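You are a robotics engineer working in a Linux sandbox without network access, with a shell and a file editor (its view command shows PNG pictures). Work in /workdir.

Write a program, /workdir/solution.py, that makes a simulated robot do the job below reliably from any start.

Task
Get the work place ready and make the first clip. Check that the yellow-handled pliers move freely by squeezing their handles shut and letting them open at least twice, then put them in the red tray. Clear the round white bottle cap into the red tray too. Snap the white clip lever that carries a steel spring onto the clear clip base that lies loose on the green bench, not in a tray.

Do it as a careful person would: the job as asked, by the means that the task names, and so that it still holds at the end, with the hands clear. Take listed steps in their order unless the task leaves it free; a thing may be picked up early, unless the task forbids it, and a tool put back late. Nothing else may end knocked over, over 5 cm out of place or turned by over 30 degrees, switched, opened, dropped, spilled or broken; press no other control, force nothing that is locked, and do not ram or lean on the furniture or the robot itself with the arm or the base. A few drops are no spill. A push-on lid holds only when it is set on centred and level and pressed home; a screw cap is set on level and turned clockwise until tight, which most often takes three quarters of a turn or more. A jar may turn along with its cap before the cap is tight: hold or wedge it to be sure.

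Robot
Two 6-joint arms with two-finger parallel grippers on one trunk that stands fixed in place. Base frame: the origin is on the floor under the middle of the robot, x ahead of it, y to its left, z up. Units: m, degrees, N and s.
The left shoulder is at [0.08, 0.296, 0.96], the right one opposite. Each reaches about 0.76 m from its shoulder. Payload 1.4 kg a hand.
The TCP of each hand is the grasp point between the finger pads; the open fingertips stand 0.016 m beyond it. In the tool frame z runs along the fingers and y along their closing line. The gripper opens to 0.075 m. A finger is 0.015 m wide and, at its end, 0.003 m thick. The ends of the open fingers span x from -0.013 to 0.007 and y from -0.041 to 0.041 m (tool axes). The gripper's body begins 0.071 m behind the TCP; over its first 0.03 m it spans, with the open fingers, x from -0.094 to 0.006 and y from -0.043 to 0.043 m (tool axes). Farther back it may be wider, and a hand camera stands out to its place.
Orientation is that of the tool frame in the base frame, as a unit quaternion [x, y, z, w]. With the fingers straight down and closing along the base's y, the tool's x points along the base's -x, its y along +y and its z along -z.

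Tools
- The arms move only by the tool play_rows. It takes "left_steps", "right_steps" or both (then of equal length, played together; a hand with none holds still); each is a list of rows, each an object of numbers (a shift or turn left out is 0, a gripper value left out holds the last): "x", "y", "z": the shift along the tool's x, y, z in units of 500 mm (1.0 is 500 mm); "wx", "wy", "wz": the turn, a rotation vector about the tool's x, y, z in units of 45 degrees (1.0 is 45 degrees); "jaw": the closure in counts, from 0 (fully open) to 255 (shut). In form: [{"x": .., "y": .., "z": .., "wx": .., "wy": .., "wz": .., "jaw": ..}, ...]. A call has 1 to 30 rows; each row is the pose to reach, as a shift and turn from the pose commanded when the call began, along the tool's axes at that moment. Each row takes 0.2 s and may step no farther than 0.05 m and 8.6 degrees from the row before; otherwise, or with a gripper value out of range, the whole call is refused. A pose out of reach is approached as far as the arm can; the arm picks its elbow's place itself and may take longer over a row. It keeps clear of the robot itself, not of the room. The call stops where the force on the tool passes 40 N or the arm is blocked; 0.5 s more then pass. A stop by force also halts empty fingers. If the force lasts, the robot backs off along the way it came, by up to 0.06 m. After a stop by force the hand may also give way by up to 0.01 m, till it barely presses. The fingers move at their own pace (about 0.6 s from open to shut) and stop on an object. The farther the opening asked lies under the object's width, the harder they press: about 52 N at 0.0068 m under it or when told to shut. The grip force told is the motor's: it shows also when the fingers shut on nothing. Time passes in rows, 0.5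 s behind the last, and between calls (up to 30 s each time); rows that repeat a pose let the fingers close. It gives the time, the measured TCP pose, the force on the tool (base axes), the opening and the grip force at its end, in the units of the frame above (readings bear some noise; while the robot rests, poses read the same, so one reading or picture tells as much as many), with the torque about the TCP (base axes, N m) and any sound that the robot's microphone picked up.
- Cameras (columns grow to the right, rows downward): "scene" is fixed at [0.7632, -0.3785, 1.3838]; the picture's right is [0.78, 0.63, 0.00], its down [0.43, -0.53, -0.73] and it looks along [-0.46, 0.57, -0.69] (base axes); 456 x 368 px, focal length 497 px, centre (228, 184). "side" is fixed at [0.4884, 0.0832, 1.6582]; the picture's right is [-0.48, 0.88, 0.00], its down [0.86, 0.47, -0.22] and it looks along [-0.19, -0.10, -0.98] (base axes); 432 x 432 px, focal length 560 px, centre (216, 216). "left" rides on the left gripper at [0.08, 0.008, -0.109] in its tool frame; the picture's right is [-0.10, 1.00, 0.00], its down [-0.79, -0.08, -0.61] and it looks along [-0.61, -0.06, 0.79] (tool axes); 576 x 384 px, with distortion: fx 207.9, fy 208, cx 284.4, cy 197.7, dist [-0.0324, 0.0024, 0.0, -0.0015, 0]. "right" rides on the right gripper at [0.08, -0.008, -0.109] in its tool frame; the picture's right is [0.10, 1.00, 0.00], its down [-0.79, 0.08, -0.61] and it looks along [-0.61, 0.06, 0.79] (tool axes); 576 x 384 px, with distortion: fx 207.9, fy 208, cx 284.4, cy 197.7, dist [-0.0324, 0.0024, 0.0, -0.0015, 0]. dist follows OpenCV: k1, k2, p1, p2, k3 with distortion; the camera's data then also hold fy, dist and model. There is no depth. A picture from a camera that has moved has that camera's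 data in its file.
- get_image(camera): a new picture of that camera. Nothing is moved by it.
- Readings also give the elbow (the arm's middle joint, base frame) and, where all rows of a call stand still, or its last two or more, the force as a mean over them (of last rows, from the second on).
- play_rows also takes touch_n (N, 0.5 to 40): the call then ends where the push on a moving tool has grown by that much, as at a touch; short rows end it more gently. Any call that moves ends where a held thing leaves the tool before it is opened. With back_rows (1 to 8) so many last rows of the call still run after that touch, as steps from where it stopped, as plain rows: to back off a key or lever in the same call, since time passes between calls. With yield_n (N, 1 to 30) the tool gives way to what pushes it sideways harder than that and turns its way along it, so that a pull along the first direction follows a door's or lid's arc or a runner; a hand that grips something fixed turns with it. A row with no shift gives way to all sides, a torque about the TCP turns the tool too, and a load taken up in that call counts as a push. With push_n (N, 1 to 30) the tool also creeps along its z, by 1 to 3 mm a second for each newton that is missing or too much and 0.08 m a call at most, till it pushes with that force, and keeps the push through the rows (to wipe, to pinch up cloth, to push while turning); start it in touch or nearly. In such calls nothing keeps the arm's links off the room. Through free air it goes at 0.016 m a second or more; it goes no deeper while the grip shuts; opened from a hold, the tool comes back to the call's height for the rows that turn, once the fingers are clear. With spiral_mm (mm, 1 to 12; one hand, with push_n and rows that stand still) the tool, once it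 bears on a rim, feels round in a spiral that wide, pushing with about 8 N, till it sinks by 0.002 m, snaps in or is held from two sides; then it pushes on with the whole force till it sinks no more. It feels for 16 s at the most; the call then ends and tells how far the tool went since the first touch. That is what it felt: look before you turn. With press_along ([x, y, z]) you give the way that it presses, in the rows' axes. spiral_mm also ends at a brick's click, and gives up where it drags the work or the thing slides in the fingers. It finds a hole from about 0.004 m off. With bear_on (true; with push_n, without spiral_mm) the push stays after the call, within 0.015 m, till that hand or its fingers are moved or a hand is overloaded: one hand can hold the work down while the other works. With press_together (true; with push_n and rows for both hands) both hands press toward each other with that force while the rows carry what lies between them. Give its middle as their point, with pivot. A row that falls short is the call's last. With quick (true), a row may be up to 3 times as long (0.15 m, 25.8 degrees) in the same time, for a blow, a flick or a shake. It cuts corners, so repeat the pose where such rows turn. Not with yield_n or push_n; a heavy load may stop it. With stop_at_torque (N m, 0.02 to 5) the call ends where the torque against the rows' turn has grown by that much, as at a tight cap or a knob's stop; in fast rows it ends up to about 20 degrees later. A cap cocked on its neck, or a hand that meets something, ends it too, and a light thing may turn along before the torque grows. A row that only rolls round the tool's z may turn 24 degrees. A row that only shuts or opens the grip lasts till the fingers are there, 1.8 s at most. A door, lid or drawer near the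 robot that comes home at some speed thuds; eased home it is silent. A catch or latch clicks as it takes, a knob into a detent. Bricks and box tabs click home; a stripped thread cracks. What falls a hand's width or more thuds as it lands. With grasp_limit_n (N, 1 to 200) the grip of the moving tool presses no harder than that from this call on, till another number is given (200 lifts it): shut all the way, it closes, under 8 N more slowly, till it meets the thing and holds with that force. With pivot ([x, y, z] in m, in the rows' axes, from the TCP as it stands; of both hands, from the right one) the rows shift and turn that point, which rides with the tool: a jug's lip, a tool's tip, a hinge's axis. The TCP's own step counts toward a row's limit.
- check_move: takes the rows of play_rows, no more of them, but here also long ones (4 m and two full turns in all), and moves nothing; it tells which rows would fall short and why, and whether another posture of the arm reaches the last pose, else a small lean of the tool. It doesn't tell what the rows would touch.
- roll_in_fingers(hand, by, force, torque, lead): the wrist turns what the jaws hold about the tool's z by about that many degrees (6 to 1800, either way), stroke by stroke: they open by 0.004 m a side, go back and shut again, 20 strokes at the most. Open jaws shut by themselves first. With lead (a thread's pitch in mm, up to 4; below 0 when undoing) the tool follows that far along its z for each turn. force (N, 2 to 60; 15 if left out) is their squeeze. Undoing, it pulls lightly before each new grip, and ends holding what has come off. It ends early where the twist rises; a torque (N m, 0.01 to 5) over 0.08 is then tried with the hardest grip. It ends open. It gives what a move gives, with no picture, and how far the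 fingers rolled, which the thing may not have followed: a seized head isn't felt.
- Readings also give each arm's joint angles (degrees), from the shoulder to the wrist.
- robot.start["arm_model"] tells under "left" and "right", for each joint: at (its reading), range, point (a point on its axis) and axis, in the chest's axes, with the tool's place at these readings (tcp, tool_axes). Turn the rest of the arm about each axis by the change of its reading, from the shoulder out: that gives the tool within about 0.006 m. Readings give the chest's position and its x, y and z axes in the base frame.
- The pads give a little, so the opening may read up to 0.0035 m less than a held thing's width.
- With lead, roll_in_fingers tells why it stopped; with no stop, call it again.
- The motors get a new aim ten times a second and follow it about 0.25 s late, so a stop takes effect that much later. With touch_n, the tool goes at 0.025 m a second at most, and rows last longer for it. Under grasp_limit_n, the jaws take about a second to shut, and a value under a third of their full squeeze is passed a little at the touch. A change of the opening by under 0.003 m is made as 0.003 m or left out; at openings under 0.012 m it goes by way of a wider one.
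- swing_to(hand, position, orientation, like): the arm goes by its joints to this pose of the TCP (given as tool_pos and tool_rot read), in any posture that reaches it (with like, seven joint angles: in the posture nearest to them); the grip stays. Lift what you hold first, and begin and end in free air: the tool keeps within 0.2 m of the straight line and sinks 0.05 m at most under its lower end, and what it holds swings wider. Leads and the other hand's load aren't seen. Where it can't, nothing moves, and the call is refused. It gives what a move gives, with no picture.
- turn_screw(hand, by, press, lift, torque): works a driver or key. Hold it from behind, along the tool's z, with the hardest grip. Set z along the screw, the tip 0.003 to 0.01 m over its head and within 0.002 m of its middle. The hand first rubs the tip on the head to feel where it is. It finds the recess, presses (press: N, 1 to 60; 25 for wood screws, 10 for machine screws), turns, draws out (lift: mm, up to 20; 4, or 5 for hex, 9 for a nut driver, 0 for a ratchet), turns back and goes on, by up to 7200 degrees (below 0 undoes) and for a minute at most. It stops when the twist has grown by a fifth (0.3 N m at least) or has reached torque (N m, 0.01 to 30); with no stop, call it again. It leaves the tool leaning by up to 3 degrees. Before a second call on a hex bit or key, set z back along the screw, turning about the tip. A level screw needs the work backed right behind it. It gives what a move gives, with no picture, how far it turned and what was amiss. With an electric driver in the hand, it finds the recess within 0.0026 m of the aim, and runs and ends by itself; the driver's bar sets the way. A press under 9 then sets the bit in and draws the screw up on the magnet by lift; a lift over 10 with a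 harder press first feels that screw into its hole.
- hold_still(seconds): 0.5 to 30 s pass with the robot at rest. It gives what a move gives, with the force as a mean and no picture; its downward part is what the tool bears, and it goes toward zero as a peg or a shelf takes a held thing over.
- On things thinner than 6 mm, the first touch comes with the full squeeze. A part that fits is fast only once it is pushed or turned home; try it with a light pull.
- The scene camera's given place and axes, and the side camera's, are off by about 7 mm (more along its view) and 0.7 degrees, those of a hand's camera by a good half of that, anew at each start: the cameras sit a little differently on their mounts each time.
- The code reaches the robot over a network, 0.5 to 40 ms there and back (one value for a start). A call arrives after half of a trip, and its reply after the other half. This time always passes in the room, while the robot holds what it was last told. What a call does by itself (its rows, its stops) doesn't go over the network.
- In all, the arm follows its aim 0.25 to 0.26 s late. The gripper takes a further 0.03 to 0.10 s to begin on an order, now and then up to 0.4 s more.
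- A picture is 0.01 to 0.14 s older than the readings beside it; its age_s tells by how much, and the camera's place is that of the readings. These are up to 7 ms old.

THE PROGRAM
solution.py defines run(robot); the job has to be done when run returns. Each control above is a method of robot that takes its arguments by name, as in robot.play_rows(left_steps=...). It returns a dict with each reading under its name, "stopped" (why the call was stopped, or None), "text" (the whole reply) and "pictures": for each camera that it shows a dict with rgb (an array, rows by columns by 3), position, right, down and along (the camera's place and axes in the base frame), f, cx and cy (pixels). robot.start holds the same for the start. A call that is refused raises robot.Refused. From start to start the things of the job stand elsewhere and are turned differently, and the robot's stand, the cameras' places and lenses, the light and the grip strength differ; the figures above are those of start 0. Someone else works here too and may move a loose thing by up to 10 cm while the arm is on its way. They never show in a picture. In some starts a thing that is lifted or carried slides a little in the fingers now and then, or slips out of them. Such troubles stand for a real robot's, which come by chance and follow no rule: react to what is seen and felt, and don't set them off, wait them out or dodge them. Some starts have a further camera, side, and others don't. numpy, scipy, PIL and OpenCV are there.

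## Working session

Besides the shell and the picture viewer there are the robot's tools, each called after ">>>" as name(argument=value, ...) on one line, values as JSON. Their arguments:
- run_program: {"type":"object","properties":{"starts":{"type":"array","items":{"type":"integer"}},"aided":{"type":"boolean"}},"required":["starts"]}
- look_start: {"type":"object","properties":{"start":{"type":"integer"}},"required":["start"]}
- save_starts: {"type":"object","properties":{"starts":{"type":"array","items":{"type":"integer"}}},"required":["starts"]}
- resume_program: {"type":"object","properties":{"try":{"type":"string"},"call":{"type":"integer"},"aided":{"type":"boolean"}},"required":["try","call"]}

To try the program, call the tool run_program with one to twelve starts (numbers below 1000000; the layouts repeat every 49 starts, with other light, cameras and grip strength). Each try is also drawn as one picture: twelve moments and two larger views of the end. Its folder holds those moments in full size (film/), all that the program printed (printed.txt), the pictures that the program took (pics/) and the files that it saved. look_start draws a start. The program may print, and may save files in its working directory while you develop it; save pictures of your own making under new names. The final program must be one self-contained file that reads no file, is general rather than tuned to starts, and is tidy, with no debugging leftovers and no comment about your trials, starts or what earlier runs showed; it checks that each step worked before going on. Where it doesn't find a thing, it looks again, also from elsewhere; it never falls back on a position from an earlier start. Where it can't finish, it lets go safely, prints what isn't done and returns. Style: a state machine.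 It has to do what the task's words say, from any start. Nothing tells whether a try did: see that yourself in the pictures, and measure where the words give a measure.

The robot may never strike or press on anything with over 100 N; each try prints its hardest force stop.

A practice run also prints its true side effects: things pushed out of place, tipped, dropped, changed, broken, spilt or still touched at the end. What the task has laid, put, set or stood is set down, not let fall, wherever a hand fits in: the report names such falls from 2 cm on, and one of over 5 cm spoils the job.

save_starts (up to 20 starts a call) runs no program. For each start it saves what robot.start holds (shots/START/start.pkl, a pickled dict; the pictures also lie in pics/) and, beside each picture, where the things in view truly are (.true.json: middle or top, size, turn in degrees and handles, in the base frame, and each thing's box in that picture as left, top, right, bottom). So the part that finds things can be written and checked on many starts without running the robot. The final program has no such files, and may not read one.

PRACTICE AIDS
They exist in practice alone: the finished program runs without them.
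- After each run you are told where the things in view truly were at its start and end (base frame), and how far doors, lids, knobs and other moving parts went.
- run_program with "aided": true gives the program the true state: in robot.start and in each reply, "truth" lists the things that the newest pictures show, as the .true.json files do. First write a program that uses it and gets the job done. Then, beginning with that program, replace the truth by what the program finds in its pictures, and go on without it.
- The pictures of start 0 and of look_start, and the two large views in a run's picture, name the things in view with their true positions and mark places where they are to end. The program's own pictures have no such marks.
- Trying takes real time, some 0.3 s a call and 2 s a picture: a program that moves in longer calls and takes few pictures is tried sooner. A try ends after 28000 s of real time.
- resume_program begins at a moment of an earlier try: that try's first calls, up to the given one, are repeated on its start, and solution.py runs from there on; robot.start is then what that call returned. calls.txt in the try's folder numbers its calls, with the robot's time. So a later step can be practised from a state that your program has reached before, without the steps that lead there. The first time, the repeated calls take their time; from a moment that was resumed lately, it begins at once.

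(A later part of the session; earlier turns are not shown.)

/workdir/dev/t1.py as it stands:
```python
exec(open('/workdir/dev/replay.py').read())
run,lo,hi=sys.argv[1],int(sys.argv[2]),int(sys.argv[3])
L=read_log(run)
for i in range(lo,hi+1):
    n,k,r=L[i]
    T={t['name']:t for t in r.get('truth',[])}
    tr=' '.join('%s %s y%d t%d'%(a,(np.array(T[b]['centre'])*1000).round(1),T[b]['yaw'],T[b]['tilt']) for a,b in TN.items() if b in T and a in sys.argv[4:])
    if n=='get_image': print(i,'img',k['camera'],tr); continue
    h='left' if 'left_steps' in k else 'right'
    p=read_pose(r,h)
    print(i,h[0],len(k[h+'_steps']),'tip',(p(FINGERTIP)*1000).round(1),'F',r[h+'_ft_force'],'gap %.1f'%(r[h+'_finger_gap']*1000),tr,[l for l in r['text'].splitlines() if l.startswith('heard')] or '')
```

>>> run_program(starts=[0,2,6,9,10,12,15,21,23,25,26,34], aided=true)

```text
start 0: the program ran to its end; ended at 504 s after 377 calls; force stops 0; side effects: none; picture: runs/040_start0/film.png
truly, at the start (base frame, m): pliers handle middle [0.382, 0.122, 0.755], turned to -0.0 degrees (shut 0.0, open 18.0); long-nose pliers middle [0.407, 0.129, 0.755], turned 118.0 degrees; reject tray top [0.499, -0.074, 0.754], turned -147.0 degrees; white bottle cap middle [0.564, 0.049, 0.755], turned 147.0 degrees; clear clip base middle [0.523, 0.104, 0.753], turned 178.0 degrees; press lever middle [0.347, 0.531, 0.911], turned to -0.0 degrees (shut 0.0, open 42.0); sprung white clip lever middle [0.486, 0.161, 0.754], turned -135.0 degrees; red reject tray middle [0.499, -0.074, 0.764], turned -147.0 degrees; spring press middle [0.352, 0.536, 0.789], turned 135.0 degrees; small blue basket middle [0.619, 0.371, 0.801], turned 151.0 degrees
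truly, at the end (base frame, m): pliers handle middle [0.382, 0.122, 0.755], turned to -0.0 degrees (shut 0.0, open 18.0); long-nose pliers middle [0.407, 0.129, 0.755], turned 118.0 degrees; reject tray top [0.499, -0.074, 0.754], turned -147.0 degrees; white bottle cap middle [0.564, 0.049, 0.755], turned 147.0 degrees; clear clip base middle [0.522, 0.104, 0.753], turned 6.0 degrees; press lever middle [0.347, 0.531, 0.911], turned to -0.0 degrees (shut 0.0, open 42.0); steel clip spring middle [0.49, 0.165, 0.754], turned -135.0 degrees; sprung white clip lever middle [0.486, 0.161, 0.754], turned -135.0 degrees; spring press middle [0.352, 0.536, 0.789], turned 135.0 degrees; small blue basket middle [0.619, 0.371, 0.801], turned 151.0 degrees
truly, parts that move: pliers handle turns from 0 (shut) to 18 (open) degrees: -0 at the start, -0 to -0 on the way, -0 at the end; press lever turns from 0 (shut) to 42 (open) degrees: -0 at the start, -0 to -0 on the way, -0 at the end; clip thumb lever turns from 0 (shut) to 8 (open) degrees: -0 at the start, -0 to -0 on the way, -0 at the end; clip thumb lever turns from 0 (shut) to 8 (open) degrees: -0 at the start, -0 to -0 on the way, -0 at the end; clip thumb lever turns from 0 (shut) to 8 (open) degrees: -0 at the start, -0 to -0 on the way, -0 at the end; clip thumb lever turns from 0 (shut) to 8 (open) degrees: -0 at the start, -0 to -0 on the way, -0 at the end; clip thumb lever turns from 0 (shut) to 8 (open) degrees: -0 at the start, -0 to -0 on the way, -0 at the end
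s15l38:ok s30l38:ok end38:MISS s30l38r:ok end20:ok s15l38:ok s30l38:ok end38:MISS s30l15:ok

start 2: the program ran to its end; ended at 192 s after 125 calls; force stops 0; side effects: none; picture: runs/040_start2/film.png
truly, at the start (base frame, m): pliers handle middle [0.407, 0.048, 0.755], turned to -0.0 degrees (shut 0.0, open 18.0); long-nose pliers middle [0.401, 0.023, 0.755], turned 0.0 degrees; reject tray top [0.457, -0.128, 0.754], turned 126.0 degrees; white bottle cap middle [0.607, -0.081, 0.755], turned -144.0 degrees; clear clip base middle [0.474, -0.031, 0.753], turned 133.0 degrees; red reject tray middle [0.457, -0.128, 0.764], turned 126.0 degrees; sprung white clip lever middle [0.451, 0.126, 0.754], turned -135.0 degrees; press lever middle [0.312, 0.496, 0.911], turned to -0.0 degrees (shut 0.0, open 42.0); small blue basket middle [0.583, 0.336, 0.801], turned 151.0 degrees; spring press middle [0.316, 0.5, 0.789], turned 135.0 degrees; clip thumb lever middle [0.637, 0.038, 0.758], turned to -0.0 degrees (shut 0.0, open 8.0); finished spring clip middle [0.634, 0.037, 0.757], turned -159.0 degrees
truly, at the end (base frame, m): pliers handle middle [0.407, 0.048, 0.755], turned to -0.0 degrees (shut 0.0, open 18.0); long-nose pliers middle [0.401, 0.023, 0.755], turned 0.0 degrees; reject tray top [0.457, -0.128, 0.754], turned 126.0 degrees; white bottle cap middle [0.607, -0.081, 0.755], turned -144.0 degrees; clear clip base middle [0.652, -0.139, 0.753], turned 62.0 degrees; press lever middle [0.312, 0.496, 0.911], turned to -0.0 degrees (shut 0.0, open 42.0); small blue basket middle [0.583, 0.336, 0.801], turned 151.0 degrees; spring press middle [0.316, 0.5, 0.789], turned 135.0 degrees; red reject tray middle [0.457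, -0.128, 0.764], turned 126.0 degrees; steel clip spring middle [0.455, 0.13, 0.754], turned -135.0 degrees; sprung white clip lever middle [0.451, 0.126, 0.754], turned -135.0 degrees
truly, parts that move: pliers handle turns from 0 (shut) to 18 (open) degrees: -0 at the start, -0 to -0 on the way, -0 at the end; press lever turns from 0 (shut) to 42 (open) degrees: -0 at the start, -0 to -0 on the way, -0 at the end; clip thumb lever turns from 0 (shut) to 8 (open) degrees: -0 at the start, -0 to -0 on the way, -0 at the end; clip thumb lever turns from 0 (shut) to 8 (open) degrees: -0 at the start, -0 to -0 on the way, -0 at the end; clip thumb lever turns from 0 (shut) to 8 (open) degrees: -0 at the start, -0 to -0 on the way, -0 at the end; clip thumb lever turns from 0 (shut) to 8 (open) degrees: -0 at the start, -0 to -0 on the way, -0 at the end; clip thumb lever turns from 0 (shut) to 8 (open) degrees: -0 at the start, -0 to -0 on the way, -0 at the end; clip thumb lever turns from 0 (shut) to 8 (open) degrees: -0 at the start, -0 to -0 on the way, -0 at the end
end20:ok s30l15:ok s30l38r:ok FLIPPED

start 6: the program ran to its end; ended at 418 s after 285 calls; force stops 0; side effects: none; picture: runs/040_start6/film.png
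truly, at the start (base frame, m): pliers handle middle [0.44, -0.047, 0.755], turned to -0.0 degrees (shut 0.0, open 18.0); long-nose pliers middle [0.425, -0.026, 0.755], turned -130.0 degrees; reject tray top [0.564, -0.206, 0.754], turned 151.0 degrees; white bottle cap middle [0.596, -0.091, 0.755], turned -43.0 degrees; clear clip base middle [0.511, 0.016, 0.753], turned 58.0 degrees; sprung white clip lever middle [0.416, 0.09, 0.754], turned -135.0 degrees; small blue basket middle [0.548, 0.301, 0.801], turned 151.0 degrees; red reject tray middle [0.564, -0.206, 0.764], turned 151.0 degrees; clip thumb lever middle [0.601, 0.003, 0.758], turned to -0.0 degrees (shut 0.0, open 8.0); press lever middle [0.277, 0.461, 0.911], turned to -0.0 degrees (shut 0.0, open 42.0); clip thumb lever middle [0.638, 0.036, 0.758], turned to -0.0 degrees (shut 0.0, open 8.0); clip thumb lever middle [0.635, -0.031, 0.758], turned to -0.0 degrees (shut 0.0, open 8.0); yellow parts tray middle [0.653, -0.012, 0.759], turned 135.0 degrees; clip thumb lever middle [0.67, 0.004, 0.758], turned to -0.0 degrees (shut 0.0, open 8.0); spring press middle [0.281, 0.465, 0.789], turned 135.0 degrees; clip thumb lever middle [0.666, -0.062, 0.758], turned to -0.0 degrees (shut 0.0, open 8.0)
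truly, at the end (base frame, m): pliers handle middle [0.367, -0.038, 0.755], turned to -0.0 degrees (shut 0.0, open 18.0); long-nose pliers middle [0.342, -0.034, 0.755], turned -86.0 degrees; reject tray top [0.564, -0.206, 0.754], turned 151.0 degrees; white bottle cap middle [0.596, -0.091, 0.755], turned -43.0 degrees; clear clip base middle [0.55, -0.044, 0.753], turned 4.0 degrees; press lever middle [0.277, 0.461, 0.911], turned to -0.0 degrees (shut 0.0, open 42.0); small blue basket middle [0.548, 0.301, 0.801], turned 151.0 degrees; spring press middle [0.281, 0.465, 0.789], turned 135.0 degrees; red reject tray middle [0.564, -0.206, 0.764], turned 151.0 degrees
truly, parts that move: pliers handle turns from 0 (shut) to 18 (open) degrees: -0 at the start, -0 to -0 on the way, -0 at the end; clip thumb lever turns from 0 (shut) to 8 (open) degrees: -0 at the start, -0 to -0 on the way, -0 at the end; press lever turns from 0 (shut) to 42 (open) degrees: -0 at the start, -0 to -0 on the way, -0 at the end; clip thumb lever turns from 0 (shut) to 8 (open) degrees: -0 at the start, -0 to -0 on the way, -0 at the end; clip thumb lever turns from 0 (shut) to 8 (open) degrees: -0 at the start, -0 to -0 on the way, -0 at the end; clip thumb lever turns from 0 (shut) to 8 (open) degrees: -0 at the start, -0 to -0 on the way, -0 at the end; clip thumb lever turns from 0 (shut) to 8 (open) degrees: -0 at the start, -0 to -0 on the way, -0 at the end; clip thumb lever turns from 0 (shut) to 8 (open) degrees: -0 at the start, -0 to -0 on the way, -0 at the end
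end20:x end38:x s30l38r:ok s30l38:ok s30l15:MISS s15l38:ok end20:MISS end38:ok s30l38r:ok

start 9: the program ran to its end; ended at 454 s after 328 calls; force stops 0; side effects: none; picture: runs/040_start9/film.png
truly, at the start (base frame, m): pliers handle middle [0.386, -0.004, 0.755], turned to -0.0 degrees (shut 0.0, open 18.0); long-nose pliers middle [0.411, -0.012, 0.755], turned 85.0 degrees; reject tray top [0.515, -0.115, 0.754], turned -48.0 degrees; white bottle cap middle [0.641, -0.088, 0.755], turned 46.0 degrees; clear clip base middle [0.502, 0.037, 0.753], turned -132.0 degrees; sprung white clip lever middle [0.451, 0.126, 0.754], turned -135.0 degrees; red reject tray middle [0.515, -0.115, 0.764], turned -48.0 degrees; press lever middle [0.312, 0.496, 0.911], turned to -0.0 degrees (shut 0.0, open 42.0); small blue basket middle [0.583, 0.336, 0.801], turned 151.0 degrees; clip thumb lever middle [0.637, 0.038, 0.758], turned to -0.0 degrees (shut 0.0, open 8.0); spring press middle [0.316, 0.5, 0.789], turned 135.0 degrees; clip thumb lever middle [0.673, 0.072, 0.758], turned to -0.0 degrees (shut 0.0, open 8.0); clip thumb lever middle [0.671, 0.004, 0.758], turned to -0.0 degrees (shut 0.0, open 8.0)
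truly, at the end (base frame, m): pliers handle middle [0.386, -0.004, 0.755], turned to -0.0 degrees (shut 0.0, open 18.0); long-nose pliers middle [0.411, -0.012, 0.755], turned 85.0 degrees; reject tray top [0.515, -0.115, 0.754], turned -48.0 degrees; white bottle cap middle [0.641, -0.088, 0.755], turned 46.0 degrees; clear clip base middle [0.561, 0.002, 0.753], turned -2.0 degrees; press lever middle [0.312, 0.496, 0.911], turned to -0.0 degrees (shut 0.0, open 42.0); small blue basket middle [0.583, 0.336, 0.801], turned 151.0 degrees; spring press middle [0.316, 0.5, 0.789], turned 135.0 degrees; sprung white clip lever middle [0.451, 0.126, 0.754], turned -135.0 degrees
truly, parts that move: pliers handle turns from 0 (shut) to 18 (open) degrees: -0 at the start, -0 to -0 on the way, -0 at the end; press lever turns from 0 (shut) to 42 (open) degrees: -0 at the start, -0 to -0 on the way, -0 at the end; clip thumb lever turns from 0 (shut) to 8 (open) degrees: -0 at the start, -0 to -0 on the way, -0 at the end; clip thumb lever turns from 0 (shut) to 8 (open) degrees: -0 at the start, -0 to -0 on the way, -0 at the end; clip thumb lever turns from 0 (shut) to 8 (open) degrees: -0 at the start, -0 to -0 on the way, -0 at the end; clip thumb lever turns from 0 (shut) to 8 (open) degrees: -0 at the start, -0 to -0 on the way, -0 at the end; clip thumb lever turns from 0 (shut) to 8 (open) degrees: -0 at the start, -0 to -0 on the way, -0 at the end; clip thumb lever turns from 0 (shut) to 8 (open) degrees: -0 at the start, -0 to -0 on the way, -0 at the end
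s30l15:ok s15l38:ok s30l38:ok end20:ok s30l38r:MISS end38:ok s30l15:ok s15l38:ok

start 10: the program ran to its end; ended at 478 s after 354 calls; force stops 0; side effects: none; picture: runs/040_start10/film.png
truly, at the start (base frame, m): pliers handle middle [0.347, 0.058, 0.755], turned to -0.0 degrees (shut 0.0, open 18.0); long-nose pliers middle [0.364, 0.077, 0.755], turned 152.0 degrees; reject tray top [0.481, -0.088, 0.754], turned -48.0 degrees; white bottle cap middle [0.616, -0.063, 0.755], turned -118.0 degrees; clear clip base middle [0.492, 0.011, 0.753], turned -35.0 degrees; sprung white clip lever middle [0.451, 0.126, 0.754], turned -135.0 degrees; red reject tray middle [0.481, -0.088, 0.764], turned -48.0 degrees; press lever middle [0.312, 0.496, 0.911], turned to -0.0 degrees (shut 0.0, open 42.0); small blue basket middle [0.583, 0.336, 0.801], turned 151.0 degrees; spring press middle [0.316, 0.5, 0.789], turned 135.0 degrees; clip thumb lever middle [0.637, 0.038, 0.758], turned to -0.0 degrees (shut 0.0, open 8.0); clip thumb lever middle [0.673, 0.072, 0.758], turned to -0.0 degrees (shut 0.0, open 8.0); clip thumb lever middle [0.671, 0.004, 0.758], turned to -0.0 degrees (shut 0.0, open 8.0)
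truly, at the end (base frame, m): pliers handle middle [0.347, 0.058, 0.755], turned to -0.0 degrees (shut 0.0, open 18.0); long-nose pliers middle [0.364, 0.077, 0.755], turned 152.0 degrees; reject tray top [0.481, -0.088, 0.754], turned -48.0 degrees; white bottle cap middle [0.616, -0.063, 0.755], turned -118.0 degrees; clear clip base middle [0.487, 0.053, 0.753], turned 29.0 degrees; press lever middle [0.312, 0.496, 0.911], turned to -0.0 degrees (shut 0.0, open 42.0); small blue basket middle [0.583, 0.336, 0.801], turned 151.0 degrees; spring press middle [0.316, 0.5, 0.789], turned 135.0 degrees; steel clip spring middle [0.455, 0.13, 0.754], turned -135.0 degrees; sprung white clip lever middle [0.451, 0.126, 0.754], turned -135.0 degrees
truly, parts that move: pliers handle turns from 0 (shut) to 18 (open) degrees: -0 at the start, -0 to -0 on the way, -0 at the end; press lever turns from 0 (shut) to 42 (open) degrees: -0 at the start, -0 to -0 on the way, -0 at the end; clip thumb lever turns from 0 (shut) to 8 (open) degrees: -0 at the start, -0 to -0 on the way, -0 at the end; clip thumb lever turns from 0 (shut) to 8 (open) degrees: -0 at the start, -0 to -0 on the way, -0 at the end; clip thumb lever turns from 0 (shut) to 8 (open) degrees: -0 at the start, -0 to -0 on the way, -0 at the end; clip thumb lever turns from 0 (shut) to 8 (open) degrees: -0 at the start, -0 to -0 on the way, -0 at the end; clip thumb lever turns from 0 (shut) to 8 (open) degrees: -0 at the start, -0 to -0 on the way, -0 at the end; clip thumb lever turns from 0 (shut) to 8 (open) degrees: -0 at the start, -0 to -0 on the way, -0 at the end
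s15l38:ok end20:MISS s30l38r:ok end38:MISS s30l15:ok s30l38:ok s15l38:ok end20:x

start 12: the program ran to its end; ended at 466 s after 353 calls; force stops 0; side effects: none; picture: runs/040_start12/film.png
truly, at the start (base frame, m): pliers handle middle [0.393, 0.017, 0.755], turned to -0.0 degrees (shut 0.0, open 18.0); long-nose pliers middle [0.375, -0.001, 0.755], turned -31.0 degrees; reject tray top [0.51, -0.087, 0.754], turned -106.0 degrees; white bottle cap middle [0.559, -0.177, 0.755], turned 159.0 degrees; clear clip base middle [0.444, 0.022, 0.753], turned 159.0 degrees; press lever middle [0.277, 0.461, 0.911], turned to -0.0 degrees (shut 0.0, open 42.0); spring press middle [0.281, 0.465, 0.789], turned 135.0 degrees; counter key middle [0.481, 0.594, 0.817], slid to -0.0 (shut 0.0, open 0.008); counter reset knob middle [0.457, 0.618, 0.784], turned to 0.0 degrees (shut 0.0, open 360.0); piece counter middle [0.481, 0.594, 0.777], turned 135.0 degrees; parts scale middle [0.124, 0.675, 0.776], turned 135.0 degrees; small blue basket middle [0.548, 0.301, 0.801], turned 151.0 degrees; red reject tray middle [0.51, -0.087, 0.764], turned -106.0 degrees; white weighing cup middle [0.269, 0.834, 0.788], turned 135.0 degrees; sprung white clip lever middle [0.416, 0.09, 0.754], turned -135.0 degrees; clip thumb lever middle [0.601, 0.003, 0.758], turned to -0.0 degrees (shut 0.0, open 8.0)
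truly, at the end (base frame, m): pliers handle middle [0.392, 0.017, 0.755], turned to -0.0 degrees (shut 0.0, open 18.0); long-nose pliers middle [0.373, -0.001, 0.755], turned -31.0 degrees; reject tray top [0.51, -0.087, 0.754], turned -106.0 degrees; white bottle cap middle [0.559, -0.177, 0.755], turned 159.0 degrees; clear clip base middle [0.52, 0.056, 0.753], turned 108.0 degrees; press lever middle [0.277, 0.461, 0.911], turned to -0.0 degrees (shut 0.0, open 42.0); small blue basket middle [0.548, 0.301, 0.801], turned 151.0 degrees; spring press middle [0.281, 0.465, 0.789], turned 135.0 degrees
truly, parts that move: pliers handle turns from 0 (shut) to 18 (open) degrees: -0 at the start, -0 to -0 on the way, -0 at the end; press lever turns from 0 (shut) to 42 (open) degrees: -0 at the start, -0 to -0 on the way, -0 at the end; counter key slides from 0 (shut) to 8 (open) mm: -0 at the start, -0 to -0 on the way, -0 at the end; counter reset knob turns from 0 (shut) to 360 (open) degrees: 0 at the start, 0 to 0 on the way, 0 at the end; clip thumb lever turns from 0 (shut) to 8 (open) degrees: -0 at the start, -0 to -0 on the way, -0 at the end; clip thumb lever turns from 0 (shut) to 8 (open) degrees: -0 at the start, -0 to -0 on the way, -0 at the end; clip thumb lever turns from 0 (shut) to 8 (open) degrees: -0 at the start, -0 to -0 on the way, -0 at the end; clip thumb lever turns from 0 (shut) to 8 (open) degrees: -0 at the start, -0 to -0 on the way, -0 at the end
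s15l38:ok s30l15:ok end38:x s30l38r:x s30l38:ok end20:x s15l38:ok s30l15:x end38:MISS

start 15: the program ran to its end; ended at 316 s after 215 calls; force stops 0; side effects: base tipped; base on the floor; base was pushed out of place; base was dropped, not set down; picture: runs/040_start15/film.png
truly, at the start (base frame, m): pliers handle middle [0.396, 0.026, 0.755], turned to -0.0 degrees (shut 0.0, open 18.0); long-nose pliers middle [0.371, 0.019, 0.755], turned -61.0 degrees; reject tray top [0.42, -0.154, 0.754], turned -95.0 degrees; white bottle cap middle [0.609, -0.135, 0.755], turned 54.0 degrees; clear clip base middle [0.529, -0.067, 0.753], turned -179.0 degrees; press lever middle [0.277, 0.461, 0.911], turned to -0.0 degrees (shut 0.0, open 42.0); spring press middle [0.281, 0.465, 0.789], turned 135.0 degrees; red reject tray middle [0.42, -0.154, 0.764], turned -95.0 degrees; counter key middle [0.481, 0.594, 0.817], slid to -0.0 (shut 0.0, open 0.008); counter reset knob middle [0.457, 0.618, 0.784], turned to 0.0 degrees (shut 0.0, open 360.0); piece counter middle [0.481, 0.594, 0.777], turned 135.0 degrees; parts scale middle [0.124, 0.675, 0.776], turned 135.0 degrees; small blue basket middle [0.548, 0.301, 0.801], turned 151.0 degrees; scale tare key middle [0.166, 0.754, 0.792], slid to -0.0 (shut 0.0, open 0.002); sprung white clip lever middle [0.416, 0.09, 0.754], turned -135.0 degrees; clip thumb lever middle [0.601, 0.003, 0.758], turned to -0.0 degrees (shut 0.0, open 8.0)
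truly, at the end (base frame, m): pliers handle middle [0.396, 0.026, 0.755], turned to -0.0 degrees (shut 0.0, open 18.0); long-nose pliers middle [0.371, 0.019, 0.755], turned -61.0 degrees; reject tray top [0.42, -0.154, 0.754], turned -95.0 degrees; white bottle cap middle [0.609, -0.135, 0.755], turned 54.0 degrees; press lever middle [0.277, 0.461, 0.911], turned to -0.0 degrees (shut 0.0, open 42.0); small blue basket middle [0.548, 0.301, 0.801], turned 151.0 degrees; spring press middle [0.281, 0.465, 0.789], turned 135.0 degrees; red reject tray middle [0.42, -0.154, 0.764], turned -95.0 degrees; steel clip spring middle [0.42, 0.094, 0.754], turned -135.0 degrees; sprung white clip lever middle [0.416, 0.09, 0.754], turned -135.0 degrees
truly, parts that move: pliers handle turns from 0 (shut) to 18 (open) degrees: -0 at the start, -0 to -0 on the way, -0 at the end; press lever turns from 0 (shut) to 42 (open) degrees: -0 at the start, -0 to -0 on the way, -0 at the end; counter key slides from 0 (shut) to 8 (open) mm: -0 at the start, -0 to -0 on the way, -0 at the end; counter reset knob turns from 0 (shut) to 360 (open) degrees: 0 at the start, 0 to 0 on the way, 0 at the end; scale tare key slides from 0 (shut) to 2 (open) mm: -0 at the start, -0 to -0 on the way, -0 at the end; clip thumb lever turns from 0 (shut) to 8 (open) degrees: -0 at the start, -0 to -0 on the way, -0 at the end; clip thumb lever turns from 0 (shut) to 8 (open) degrees: -0 at the start, -0 to -0 on the way, -0 at the end; clip thumb lever turns from 0 (shut) to 8 (open) degrees: -0 at the start, -0 to -0 on the way, -0 at the end
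s30l38:ok s30l38r:ok end38:ok s15l38:ok end20:x FLIPPED

start 21: the program ran to its end; ended at 506 s after 369 calls; force stops 0; side effects: none; picture: runs/040_start21/film.png
truly, at the start (base frame, m): pliers handle middle [0.328, -0.047, 0.755], turned to -0.0 degrees (shut 0.0, open 18.0); long-nose pliers middle [0.346, -0.03, 0.755], turned 147.0 degrees; reject tray top [0.506, -0.204, 0.754], turned -47.0 degrees; white bottle cap middle [0.561, -0.015, 0.755], turned 148.0 degrees; clear clip base middle [0.491, -0.067, 0.753], turned -180.0 degrees; sprung white clip lever middle [0.451, 0.126, 0.754], turned -135.0 degrees; red reject tray middle [0.506, -0.204, 0.764], turned -47.0 degrees; press lever middle [0.312, 0.496, 0.911], turned to -0.0 degrees (shut 0.0, open 42.0); small blue basket middle [0.583, 0.336, 0.801], turned 151.0 degrees; clip thumb lever middle [0.637, 0.038, 0.758], turned to -0.0 degrees (shut 0.0, open 8.0); spring press middle [0.316, 0.5, 0.789], turned 135.0 degrees; clip thumb lever middle [0.673, 0.072, 0.758], turned to -0.0 degrees (shut 0.0, open 8.0); clip thumb lever middle [0.671, 0.004, 0.758], turned to -0.0 degrees (shut 0.0, open 8.0)
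truly, at the end (base frame, m): pliers handle middle [0.328, -0.047, 0.755], turned to -0.0 degrees (shut 0.0, open 18.0); long-nose pliers middle [0.346, -0.03, 0.755], turned 147.0 degrees; reject tray top [0.506, -0.204, 0.754], turned -47.0 degrees; white bottle cap middle [0.561, -0.015, 0.755], turned 148.0 degrees; clear clip base middle [0.515, -0.1, 0.753], turned 143.0 degrees; press lever middle [0.312, 0.496, 0.911], turned to -0.0 degrees (shut 0.0, open 42.0); small blue basket middle [0.583, 0.336, 0.801], turned 151.0 degrees; spring press middle [0.316, 0.5, 0.789], turned 135.0 degrees; red reject tray middle [0.506, -0.204, 0.764], turned -47.0 degrees; steel clip spring middle [0.455, 0.13, 0.754], turned -135.0 degrees; sprung white clip lever middle [0.451, 0.126, 0.754], turned -135.0 degrees
truly, parts that move: pliers handle turns from 0 (shut) to 18 (open) degrees: -0 at the start, -0 to -0 on the way, -0 at the end; press lever turns from 0 (shut) to 42 (open) degrees: -0 at the start, -0 to -0 on the way, -0 at the end; clip thumb lever turns from 0 (shut) to 8 (open) degrees: -0 at the start, -0 to -0 on the way, -0 at the end; clip thumb lever turns from 0 (shut) to 8 (open) degrees: -0 at the start, -0 to -0 on the way, -0 at the end; clip thumb lever turns from 0 (shut) to 8 (open) degrees: -0 at the start, -0 to -0 on the way, -0 at the end; clip thumb lever turns from 0 (shut) to 8 (open) degrees: -0 at the start, -0 to -0 on the way, -0 at the end; clip thumb lever turns from 0 (shut) to 8 (open) degrees: -0 at the start, -0 to -0 on the way, -0 at the end; clip thumb lever turns from 0 (shut) to 8 (open) degrees: -0 at the start, -0 to -0 on the way, -0 at the end
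s30l15:ok end38:x end20:x s15l38:ok s30l38r:MISS end38:MISS s30l38:ok end20:x s15l38:ok s30l38r:ok

start 23: the program ran to its end; ended at 456 s after 334 calls; force stops 0; side effects: none; picture: runs/040_start23/film.png
truly, at the start (base frame, m): pliers handle middle [0.525, -0.08, 0.755], turned to -0.0 degrees (shut 0.0, open 18.0); long-nose pliers middle [0.502, -0.091, 0.755], turned -51.0 degrees; reject tray top [0.581, -0.188, 0.754], turned 40.0 degrees; white bottle cap middle [0.57, -0.05, 0.755], turned 35.0 degrees; clear clip base middle [0.385, 0.105, 0.753], turned 21.0 degrees; sprung white clip lever middle [0.451, 0.126, 0.754], turned -135.0 degrees; red reject tray middle [0.581, -0.188, 0.764], turned 40.0 degrees; press lever middle [0.312, 0.496, 0.911], turned to -0.0 degrees (shut 0.0, open 42.0); small blue basket middle [0.583, 0.336, 0.801], turned 151.0 degrees; clip thumb lever middle [0.637, 0.038, 0.758], turned to -0.0 degrees (shut 0.0, open 8.0); clip thumb lever middle [0.673, 0.072, 0.758], turned to -0.0 degrees (shut 0.0, open 8.0); spring press middle [0.316, 0.5, 0.789], turned 135.0 degrees; clip thumb lever middle [0.671, 0.004, 0.758], turned to -0.0 degrees (shut 0.0, open 8.0); finished spring clip middle [0.669, 0.002, 0.757], turned -127.0 degrees; yellow parts tray middle [0.688, 0.023, 0.759], turned 135.0 degrees
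truly, at the end (base frame, m): pliers handle middle [0.525, -0.08, 0.755], turned to -0.0 degrees (shut 0.0, open 18.0); long-nose pliers middle [0.502, -0.091, 0.755], turned -51.0 degrees; reject tray top [0.581, -0.188, 0.754], turned 40.0 degrees; white bottle cap middle [0.57, -0.05, 0.755], turned 35.0 degrees; clear clip base middle [0.549, 0.079, 0.753], turned 35.0 degrees; small blue basket middle [0.583, 0.336, 0.801], turned 151.0 degrees; sprung white clip lever middle [0.451, 0.126, 0.754], turned -135.0 degrees
truly, parts that move: pliers handle turns from 0 (shut) to 18 (open) degrees: -0 at the start, -0 to -0 on the way, -0 at the end; press lever turns from 0 (shut) to 42 (open) degrees: -0 at the start, -0 to -0 on the way, -0 at the end; clip thumb lever turns from 0 (shut) to 8 (open) degrees: -0 at the start, -0 to -0 on the way, -0 at the end; clip thumb lever turns from 0 (shut) to 8 (open) degrees: -0 at the start, -0 to -0 on the way, -0 at the end; clip thumb lever turns from 0 (shut) to 8 (open) degrees: -0 at the start, -0 to -0 on the way, -0 at the end; clip thumb lever turns from 0 (shut) to 8 (open) degrees: -0 at the start, -0 to -0 on the way, -0 at the end; clip thumb lever turns from 0 (shut) to 8 (open) degrees: -0 at the start, -0 to -0 on the way, -0 at the end; clip thumb lever turns from 0 (shut) to 8 (open) degrees: -0 at the start, -0 to -0 on the way, -0 at the end
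end38:x s30l15:ok end20:x s15l38:ok s30l38:ok end38:x s30l15:ok end20:ok s30l38r:ok

start 25: the program crashed; ended at 476 s after 356 calls; force stops 0; side effects: none; picture: runs/040_start25/film.png
truly, at the start (base frame, m): pliers handle middle [0.42, 0.05, 0.755], turned to -0.0 degrees (shut 0.0, open 18.0); long-nose pliers middle [0.426, 0.075, 0.755], turned -178.0 degrees; reject tray top [0.52, -0.095, 0.754], turned 34.0 degrees; white bottle cap middle [0.585, 0.0, 0.755], turned 99.0 degrees; clear clip base middle [0.547, 0.037, 0.753], turned -169.0 degrees; sprung white clip lever middle [0.451, 0.197, 0.754], turned -135.0 degrees; small blue basket middle [0.583, 0.407, 0.801], turned 151.0 degrees; red reject tray middle [0.52, -0.095, 0.764], turned 34.0 degrees; press lever middle [0.312, 0.567, 0.911], turned to -0.0 degrees (shut 0.0, open 42.0); clip thumb lever middle [0.637, 0.109, 0.758], turned to -0.0 degrees (shut 0.0, open 8.0); clip thumb lever middle [0.673, 0.142, 0.758], turned to -0.0 degrees (shut 0.0, open 8.0); clip thumb lever middle [0.671, 0.075, 0.758], turned to -0.0 degrees (shut 0.0, open 8.0); spring press middle [0.316, 0.571, 0.789], turned 135.0 degrees; yellow parts tray middle [0.688, 0.094, 0.759], turned 135.0 degrees; clip thumb lever middle [0.705, 0.111, 0.758], turned to -0.0 degrees (shut 0.0, open 8.0); clip thumb lever middle [0.701, 0.045, 0.758], turned to -0.0 degrees (shut 0.0, open 8.0)
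truly, at the end (base frame, m): pliers handle middle [0.42, 0.05, 0.755], turned to -0.0 degrees (shut 0.0, open 18.0); long-nose pliers middle [0.426, 0.075, 0.755], turned -178.0 degrees; reject tray top [0.52, -0.095, 0.754], turned 34.0 degrees; white bottle cap middle [0.585, 0.0, 0.755], turned 99.0 degrees; clear clip base middle [0.527, 0.101, 0.753], turned 30.0 degrees; clip thumb lever middle [0.637, 0.109, 0.758], turned to -0.0 degrees (shut 0.0, open 8.0); finished spring clip middle [0.634, 0.108, 0.757], turned -159.0 degrees; sprung white clip lever middle [0.451, 0.197, 0.754], turned -135.0 degrees; clip thumb lever middle [0.671, 0.075, 0.758], turned to -0.0 degrees (shut 0.0, open 8.0); finished spring clip middle [0.669, 0.072, 0.757], turned -127.0 degrees; clip thumb lever middle [0.673, 0.142, 0.758], turned to -0.0 degrees (shut 0.0, open 8.0); finished spring clip middle [0.671, 0.14, 0.757], turned -132.0 degrees; yellow parts tray middle [0.688, 0.094, 0.759], turned 135.0 degrees; clip thumb lever middle [0.705, 0.111, 0.758], turned to -0.0 degrees (shut 0.0, open 8.0); finished spring clip middle [0.703, 0.109, 0.757], turned -138.0 degrees; clip thumb lever middle [0.701, 0.045, 0.758], turned to -0.0 degrees (shut 0.0, open 8.0)
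truly, parts that move: pliers handle turns from 0 (shut) to 18 (open) degrees: -0 at the start, -0 to -0 on the way, -0 at the end; press lever turns from 0 (shut) to 42 (open) degrees: -0 at the start, -0 to -0 on the way, -0 at the end; clip thumb lever turns from 0 (shut) to 8 (open) degrees: -0 at the start, -0 to -0 on the way, -0 at the end; clip thumb lever turns from 0 (shut) to 8 (open) degrees: -0 at the start, -0 to -0 on the way, -0 at the end; clip thumb lever turns from 0 (shut) to 8 (open) degrees: -0 at the start, -0 to -0 on the way, -0 at the end; clip thumb lever turns from 0 (shut) to 8 (open) degrees: -0 at the start, -0 to -0 on the way, -0 at the end; clip thumb lever turns from 0 (shut) to 8 (open) degrees: -0 at the start, -0 to -0 on the way, -0 at the end; clip thumb lever turns from 0 (shut) to 8 (open) degrees: -0 at the start, -0 to -0 on the way, -0 at the end
end20:x s15l38:ok s30l38r:ok end38:MISS s30l15:ok s30l38:ok end20:x
Traceback (most recent call last):
  File "solution.py", line 1763, in run
    job.free_hands(); job.withdraw()
    ~~~~~~~~~~~~~~^^
  File "solution.py", line 1537, in free_hands
    self.put_aside(arm)
    ~~~~~~~~~~~~~~^^^^^
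  File "solution.py", line 1521, in put_aside
    return self.set_down(arm, option.goal, grasp.letting_go, kind)
           ~~~~~~~~~~~~~^^^^^^^^^^^^^^^^^^^^^^^^^^^^^^^^^^^^^^^^^^
  File "solution.py", line 1678, in new
    t=_time.process_time(); r=old(self,*a,**k); after(self,r,_time.process_time()-t,*a,**k); return r
                              ~~~^^^^^^^^^^^^^
  File "solution.py", line 1474, in set_down
    self.travel(arm, tool(0.045))
    ~~~~~~~~~~~^^^^^^^^^^^^^^^^^^
  File "solution.py", line 1415, in travel
    arm.follow(arm.line(arm.tool, route[0]) + level + arm.line(route[-1], goal), pace=0.025, **options)
    ~~~~~~~~~~^^^^^^^^^^^^^^^^^^^^^^^^^^^^^^^^^^^^^^^^^^^^^^^^^^^^^^^^^^^^^^^^^^^^^^^^^^^^^^^^^^^^^^^^^
  File "solution.py", line 903, in follow
    self.play(path, **options)
    ~~~~~~~~~^^^^^^^^^^^^^^^^^
  File "solution.py", line 892, in play
    raise Setback(f"{self.hand} arm: {trouble}")
<run_path>.Setback: left arm: the base slipped out of the fingers

start 26: the program ran to its end; ended at 517 s after 398 calls; force stops 0; side effects: none; picture: runs/040_start26/film.png
truly, at the start (base frame, m): pliers handle middle [0.418, -0.105, 0.755], turned to -0.0 degrees (shut 0.0, open 18.0); long-nose pliers middle [0.392, -0.1, 0.755], turned -89.0 degrees; reject tray top [0.506, -0.208, 0.754], turned -63.0 degrees; white bottle cap middle [0.635, -0.136, 0.755], turned -22.0 degrees; clear clip base middle [0.508, -0.046, 0.753], turned -37.0 degrees; red reject tray middle [0.506, -0.208, 0.764], turned -63.0 degrees; sprung white clip lever middle [0.451, 0.055, 0.754], turned -135.0 degrees; press lever middle [0.312, 0.425, 0.911], turned to -0.0 degrees (shut 0.0, open 42.0); clip thumb lever middle [0.637, -0.033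, 0.758], turned to -0.0 degrees (shut 0.0, open 8.0); clip thumb lever middle [0.671, -0.067, 0.758], turned to -0.0 degrees (shut 0.0, open 8.0); small blue basket middle [0.583, 0.265, 0.801], turned 151.0 degrees; spring press middle [0.316, 0.43, 0.789], turned 135.0 degrees; clip thumb lever middle [0.701, -0.097, 0.758], turned to -0.0 degrees (shut 0.0, open 8.0); yellow parts tray middle [0.688, -0.047, 0.759], turned 135.0 degrees; clip thumb lever middle [0.673, 0.001, 0.758], turned to -0.0 degrees (shut 0.0, open 8.0)
truly, at the end (base frame, m): pliers handle middle [0.418, -0.105, 0.755], turned to -0.0 degrees (shut 0.0, open 18.0); long-nose pliers middle [0.392, -0.1, 0.755], turned -89.0 degrees; reject tray top [0.506, -0.208, 0.754], turned -63.0 degrees; white bottle cap middle [0.635, -0.136, 0.755], turned -22.0 degrees; clear clip base middle [0.568, -0.1, 0.753], turned 4.0 degrees; press lever middle [0.312, 0.425, 0.911], turned to -0.0 degrees (shut 0.0, open 42.0); spring press middle [0.316, 0.43, 0.789], turned 135.0 degrees; red reject tray middle [0.506, -0.208, 0.764], turned -63.0 degrees; small blue basket middle [0.583, 0.265, 0.801], turned 151.0 degrees
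truly, parts that move: pliers handle turns from 0 (shut) to 18 (open) degrees: -0 at the start, -0 to -0 on the way, -0 at the end; press lever turns from 0 (shut) to 42 (open) degrees: -0 at the start, -0 to -0 on the way, -0 at the end; clip thumb lever turns from 0 (shut) to 8 (open) degrees: -0 at the start, -0 to -0 on the way, -0 at the end; clip thumb lever turns from 0 (shut) to 8 (open) degrees: -0 at the start, -0 to -0 on the way, -0 at the end; clip thumb lever turns from 0 (shut) to 8 (open) degrees: -0 at the start, -0 to -0 on the way, -0 at the end; clip thumb lever turns from 0 (shut) to 8 (open) degrees: -0 at the start, -0 to -0 on the way, -0 at the end; clip thumb lever turns from 0 (shut) to 8 (open) degrees: -0 at the start, -0 to -0 on the way, -0 at the end; clip thumb lever turns from 0 (shut) to 8 (open) degrees: -0 at the start, -0 to -0 on the way, -0 at the end
s30l15:MISS s30l38:ok end20:x s30l38r:ok s15l38:ok end38:ok s30l15:ok s30l38:ok end20:x s30l38r:ok

start 34: the program ran to its end; ended at 232 s after 156 calls; force stops 0; side effects: base tipped; base was pushed out of place; picture: runs/040_start34/film.png
truly, at the start (base frame, m): pliers handle middle [0.377, 0.019, 0.755], turned to -0.0 degrees (shut 0.0, open 18.0); long-nose pliers middle [0.4, 0.006, 0.755], turned 73.0 degrees; reject tray top [0.583, -0.144, 0.754], turned -36.0 degrees; white bottle cap middle [0.489, -0.038, 0.755], turned -120.0 degrees; clear clip base middle [0.536, 0.043, 0.753], turned -139.0 degrees; sprung white clip lever middle [0.522, 0.126, 0.754], turned -135.0 degrees; red reject tray middle [0.583, -0.144, 0.764], turned -36.0 degrees; press lever middle [0.383, 0.496, 0.911], turned to -0.0 degrees (shut 0.0, open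 42.0); spring press middle [0.387, 0.5, 0.789], turned 135.0 degrees; small blue basket middle [0.654, 0.336, 0.801], turned 151.0 degrees
truly, at the end (base frame, m): pliers handle middle [0.377, 0.019, 0.755], turned to -0.0 degrees (shut 0.0, open 18.0); long-nose pliers middle [0.4, 0.006, 0.755], turned 73.0 degrees; reject tray top [0.583, -0.144, 0.754], turned -36.0 degrees; white bottle cap middle [0.489, -0.038, 0.755], turned -120.0 degrees; clear clip base middle [0.497, 0.045, 0.752], turned 120.0 degrees; press lever middle [0.383, 0.496, 0.911], turned to -0.0 degrees (shut 0.0, open 42.0); spring press middle [0.387, 0.5, 0.789], turned 135.0 degrees
truly, parts that move: pliers handle turns from 0 (shut) to 18 (open) degrees: -0 at the start, -0 to -0 on the way, -0 at the end; press lever turns from 0 (shut) to 42 (open) degrees: -0 at the start, -0 to -0 on the way, -0 at the end; clip thumb lever turns from 0 (shut) to 8 (open) degrees: -0 at the start, -0 to -0 on the way, -0 at the end; clip thumb lever turns from 0 (shut) to 8 (open) degrees: -0 at the start, -0 to -0 on the way, -0 at the end; clip thumb lever turns from 0 (shut) to 8 (open) degrees: -0 at the start, -0 to -0 on the way, -0 at the end; clip thumb lever turns from 0 (shut) to 8 (open) degrees: -0 at the start, -0 to -0 on the way, -0 at the end; clip thumb lever turns from 0 (shut) to 8 (open) degrees: -0 at the start, -0 to -0 on the way, -0 at the end
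s30l38r:ok end38:MISS s30l38:ok s30l15:ok FLIPPED
```

```bash
cd /workdir; for s in 2 15 34 25; do echo "== $s"; grep -v lowered runs/040_start$s/dbg.txt | tail -n 9 | cut -c1-150; done; cat runs/040_*/dbg.txt | grep -E "Setback" | sed 's/^\[[0-9]*\] //' | sort | uniq -c;  cat runs/040_*/dbg.txt | grep -E "PLACED" | awk '{a[$3]=a[$3]" "$6}END{for(k in a)print k,a[k]}';  cat runs/040_*/dbg.txt | grep -E "RESULT s.*True" | awk '{a[$3]=a[$3]" "$6"/"$8}END{for(k in a)print k,a[k]}'
```

```text
== 2
[90] confirmed base [-1. -6.] -1 true z,tilt 753.0 0
[90] PLACED s30l15 yaw err 13 tilt 0
[90] choose base right ease 12.0 face 150 lean 38 bank 0
[108] reached base miss [ 0.54 -0.81 -1.  ] q [ 31.  44. 100.  -3. -10. -17.]
[111] took base gap 16.8 held [ 0.04  0.   20.49]
[111] RESULT s30l38r True gap 16.8 tilt 0
[120] set down base
[123] confirmed base [-154.  -35.] -64 true z,tilt 756.0 164
[123] PLACED s30l38r yaw err 93 tilt 164
== 15
[178] confirmed base [3. 3.] -0 true z,tilt 753.0 0
[178] PLACED s15l38 yaw err 0 tilt 0
[178] choose base right ease 9.6 face 90 lean 20 bank 0
[193] reached base miss [-0.63 -0.87 -1.25] q [21. 62. 59. 44. 13. 39.]
   [call 196] stopped in row 3 (right hand): the held thing left the tool; the commanded pose is now the measured one []
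[196] RESULT end20 right arm: stopped in row 3 (right hand): the held thing left the tool; the commanded pose is now the measured one
[196] Setback right arm: stopped in row 3 (right hand): the held thing left the tool; the commanded pose is now the measured one
[197] Setback right arm: the base slipped out of the fingers
[215] Setback no camera shows the base
== 34
[114] confirmed base [4. 1.] -0 true z,tilt 753.0 0
[114] PLACED s30l38 yaw err 0 tilt 0
[114] choose base left ease 10.2 face 30 lean 15 bank 0
[139] reached base miss [-1.07  0.23 -1.31] q [-30.  61.  60.  47.  -7. -28.]
[142] took base gap 14.0 held [ 7.28  0.   15.28]
[142] RESULT s30l15 True gap 14.0 tilt 169
[151] set down base
[154] confirmed base [4. 1.] 0 true z,tilt 752.0 164
[154] PLACED s30l15 yaw err 0 tilt 164
== 25
[313] reached base miss [ 0.45 -0.36 -1.71] q [-25.  56.  70.  37.  12.  32.]
[316] took base gap 13.6 held [ 0.9   0.   17.06]
[323] set down base
[326] confirmed base [-3.  2.] 1 true z,tilt 753.0 0
[326] choose base left ease 12.0 face 90 lean 20 bank 0
[352] reached base miss [ 0.4   0.16 -1.2 ] q [-23.  56.  70.  37. -12. -37.]
   [call 355] stopped in row 4 (left hand): the held thing left the tool; the commanded pose is now the measured one []
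[355] RESULT end20 left arm: stopped in row 4 (left hand): the held thing left the tool; the commanded pose is now the measured one
[355] Setback left arm: stopped in row 4 (left hand): the held thing left the tool; the commanded pose is now the measured one
      1 Setback left arm: stopped in row 2 (left hand): the held thing left the tool; the commanded pose is now the measured one
      1 Setback left arm: stopped in row 3 (left hand): the held thing left the tool; the commanded pose is now the measured one
      1 Setback left arm: stopped in row 4 (left hand): the held thing left the tool; the commanded pose is now the measured one
      1 Setback left arm: stopped in row 5 (left hand): the held thing left the tool; the commanded pose is now the measured one
      4 Setback left arm: the base slipped out of the fingers
      1 Setback no camera shows the base
      3 Setback right arm: stopped in row 2 (right hand): the held thing left the tool; the commanded pose is now the measured one
      2 Setback right arm: stopped in row 3 (right hand): the held thing left the tool; the commanded pose is now the measured one
      1 Setback right arm: stopped in row 4 (right hand): the held thing left the tool; the commanded pose is now the measured one
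      2 Setback right arm: the base slipped out of the fingers
      1 Setback the base cannot be reached
      5 Setback the base is not where it was
      1 Setback the fingers did not get down to the base
     14 Setback the fingers missed the base
end38  -3 0 1 0
s30l15  6 0 0 13 -16 1 8 2 16 0 1 4
end20  1 1 0 -0
s15l38  4 -2 -4 -1 -7 0 -6 -0 -3 -2 -4 0 1 -2
s30l38r  33 -1 4 93 -7 35 -17 -6 4 5 8 4
s30l38  1 5 -7 1 11 0 3 -20 0 23 0 0 3
s30l15  13.2/0 13.7/0 13.7/1 13.1/1 13.0/0 13.6/1 13.6/0 13.6/0 13.1/0 14.0/169 13.8/1 13.2/0
s15l38  13.5/2 13.8/2 13.7/1 13.7/0 13.7/1 13.9/4 13.7/1 13.6/5 13.6/0 13.6/1 13.6/1 13.7/0 13.8/0 14.7/17 13.8/1
s30l38r  17.0/6 13.4/2 13.7/1 16.8/0 13.8/1 17.0/11 12.8/1 13.8/2 13.7/2 13.4/0 13.3/3 13.8/3
s30l38  13.8/0 13.8/1 13.9/6 13.7/0 13.1/0 13.6/1 13.6/2 14.8/0 13.5/1 12.6/0 13.7/1 13.8/3 13.8/4
```

```bash
cd /workdir && grep -l -E "slipped|left the tool" runs/*/printed.txt runs/*/dbg.txt 2>/dev/null | sed 's|/[a-z]*.txt||' | sort -u | while read d; do echo "$d: $(cat $d/dbg.txt $d/printed.txt 2>/dev/null | grep -o -E "the [a-z]* slipped|left the tool" | sort | uniq -c | tr '\n' ' ')"; done; ls runs | cut -c1-3 | uniq -c | tr '\n' ' '; python dev/t1.py 040_start2 109 121 base
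```

```text
runs/038_start30:       2 left the tool       4 the pliers slipped 
runs/039_start28:       3 left the tool 
runs/039_start45:       1 left the tool       2 the pliers slipped 
runs/040_start0:       1 left the tool       1 the base slipped 
runs/040_start10:       1 left the tool       2 the base slipped 
runs/040_start12:       3 left the tool 
runs/040_start15:       3 left the tool       1 the base slipped 
runs/040_start21:       9 left the tool       1 the base slipped 
runs/040_start23:       3 left the tool       1 the base slipped 
runs/040_start25:       6 left the tool       1 the base slipped 
runs/040_start26:       3 left the tool 
runs/040_start6:       4 left the tool       2 the base slipped 
      1 004       1 005       1 006       1 007       1 008       1 009       1 010       1 011       1 012       1 013       1 014       1 015       1 016       1 017       1 018       1 019       1 020       1 021       1 022       1 023       1 024       1 025       1 026       1 027       1 028       1 029       1 030       1 031       1 032       1 033       1 034       1 035       3 036       6 037      12 038      12 039      12 040 109 r 5 tip [519.8 -46.3 759.9] F [-3.1, -2.2, 1.7] gap 16.8 base [522. -46. 754.] y45 t0 
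110 r 2 tip [519.5 -45.8 759.8] F [-3.2, -2.0, 2.8] gap 16.8 base [522. -46. 754.] y45 t0 
111 r 4 tip [519.7 -46.  776.1] F [-0.4, 0.2, -2.3] gap 16.8 base [522. -46. 769.] y45 t0 
112 r 9 tip [ 650.4 -143.4  810.6] F [-3.5, -1.1, 0.5] gap 16.8 base [ 805. -112.  756.] y123 t164 
113 r 9 tip [ 649.  -142.9  770.4] F [-0.3, 0.2, 2.2] gap 16.8 base [ 805. -112.  756.] y123 t164 
114 r 1 tip [ 647.8 -142.6  765.9] F [-2.2, -0.8, 1.4] gap 16.8 base [ 805. -112.  756.] y123 t164 
115 r 1 tip [ 650.1 -142.5  768.3] F [3.6, 0.7, -1.9] gap 16.8 base [ 805. -112.  756.] y123 t164 
116 r 5 tip [ 648.9 -143.   760. ] F [-3.5, -0.7, 3.0] gap 16.8 base [ 805. -112.  756.] y123 t164 
117 r 1 tip [ 650.3 -142.   760. ] F [-12.1, -3.1, 4.1] gap 16.8 base [ 805. -112.  756.] y123 t164 
118 r 1 tip [ 652.  -142.   761.1] F [2.8, 0.5, -0.2] gap 16.6 base [ 805. -112.  756.] y123 t164 
119 r 3 tip [ 651.9 -142.3  761. ] F [2.9, -0.9, 0.5] gap 24.6 base [ 805. -112.  756.] y123 t164 
120 r 6 tip [ 650.8 -142.8  802.7] F [0.6, 0.3, -1.8] gap 24.6 base [ 805. -112.  756.] y123 t164 
121 r 4 tip [ 650.3 -143.5  865.1] F [-1.4, 0.7, -1.9] gap 24.6 base [ 805. -112.  756.] y123 t164 
```

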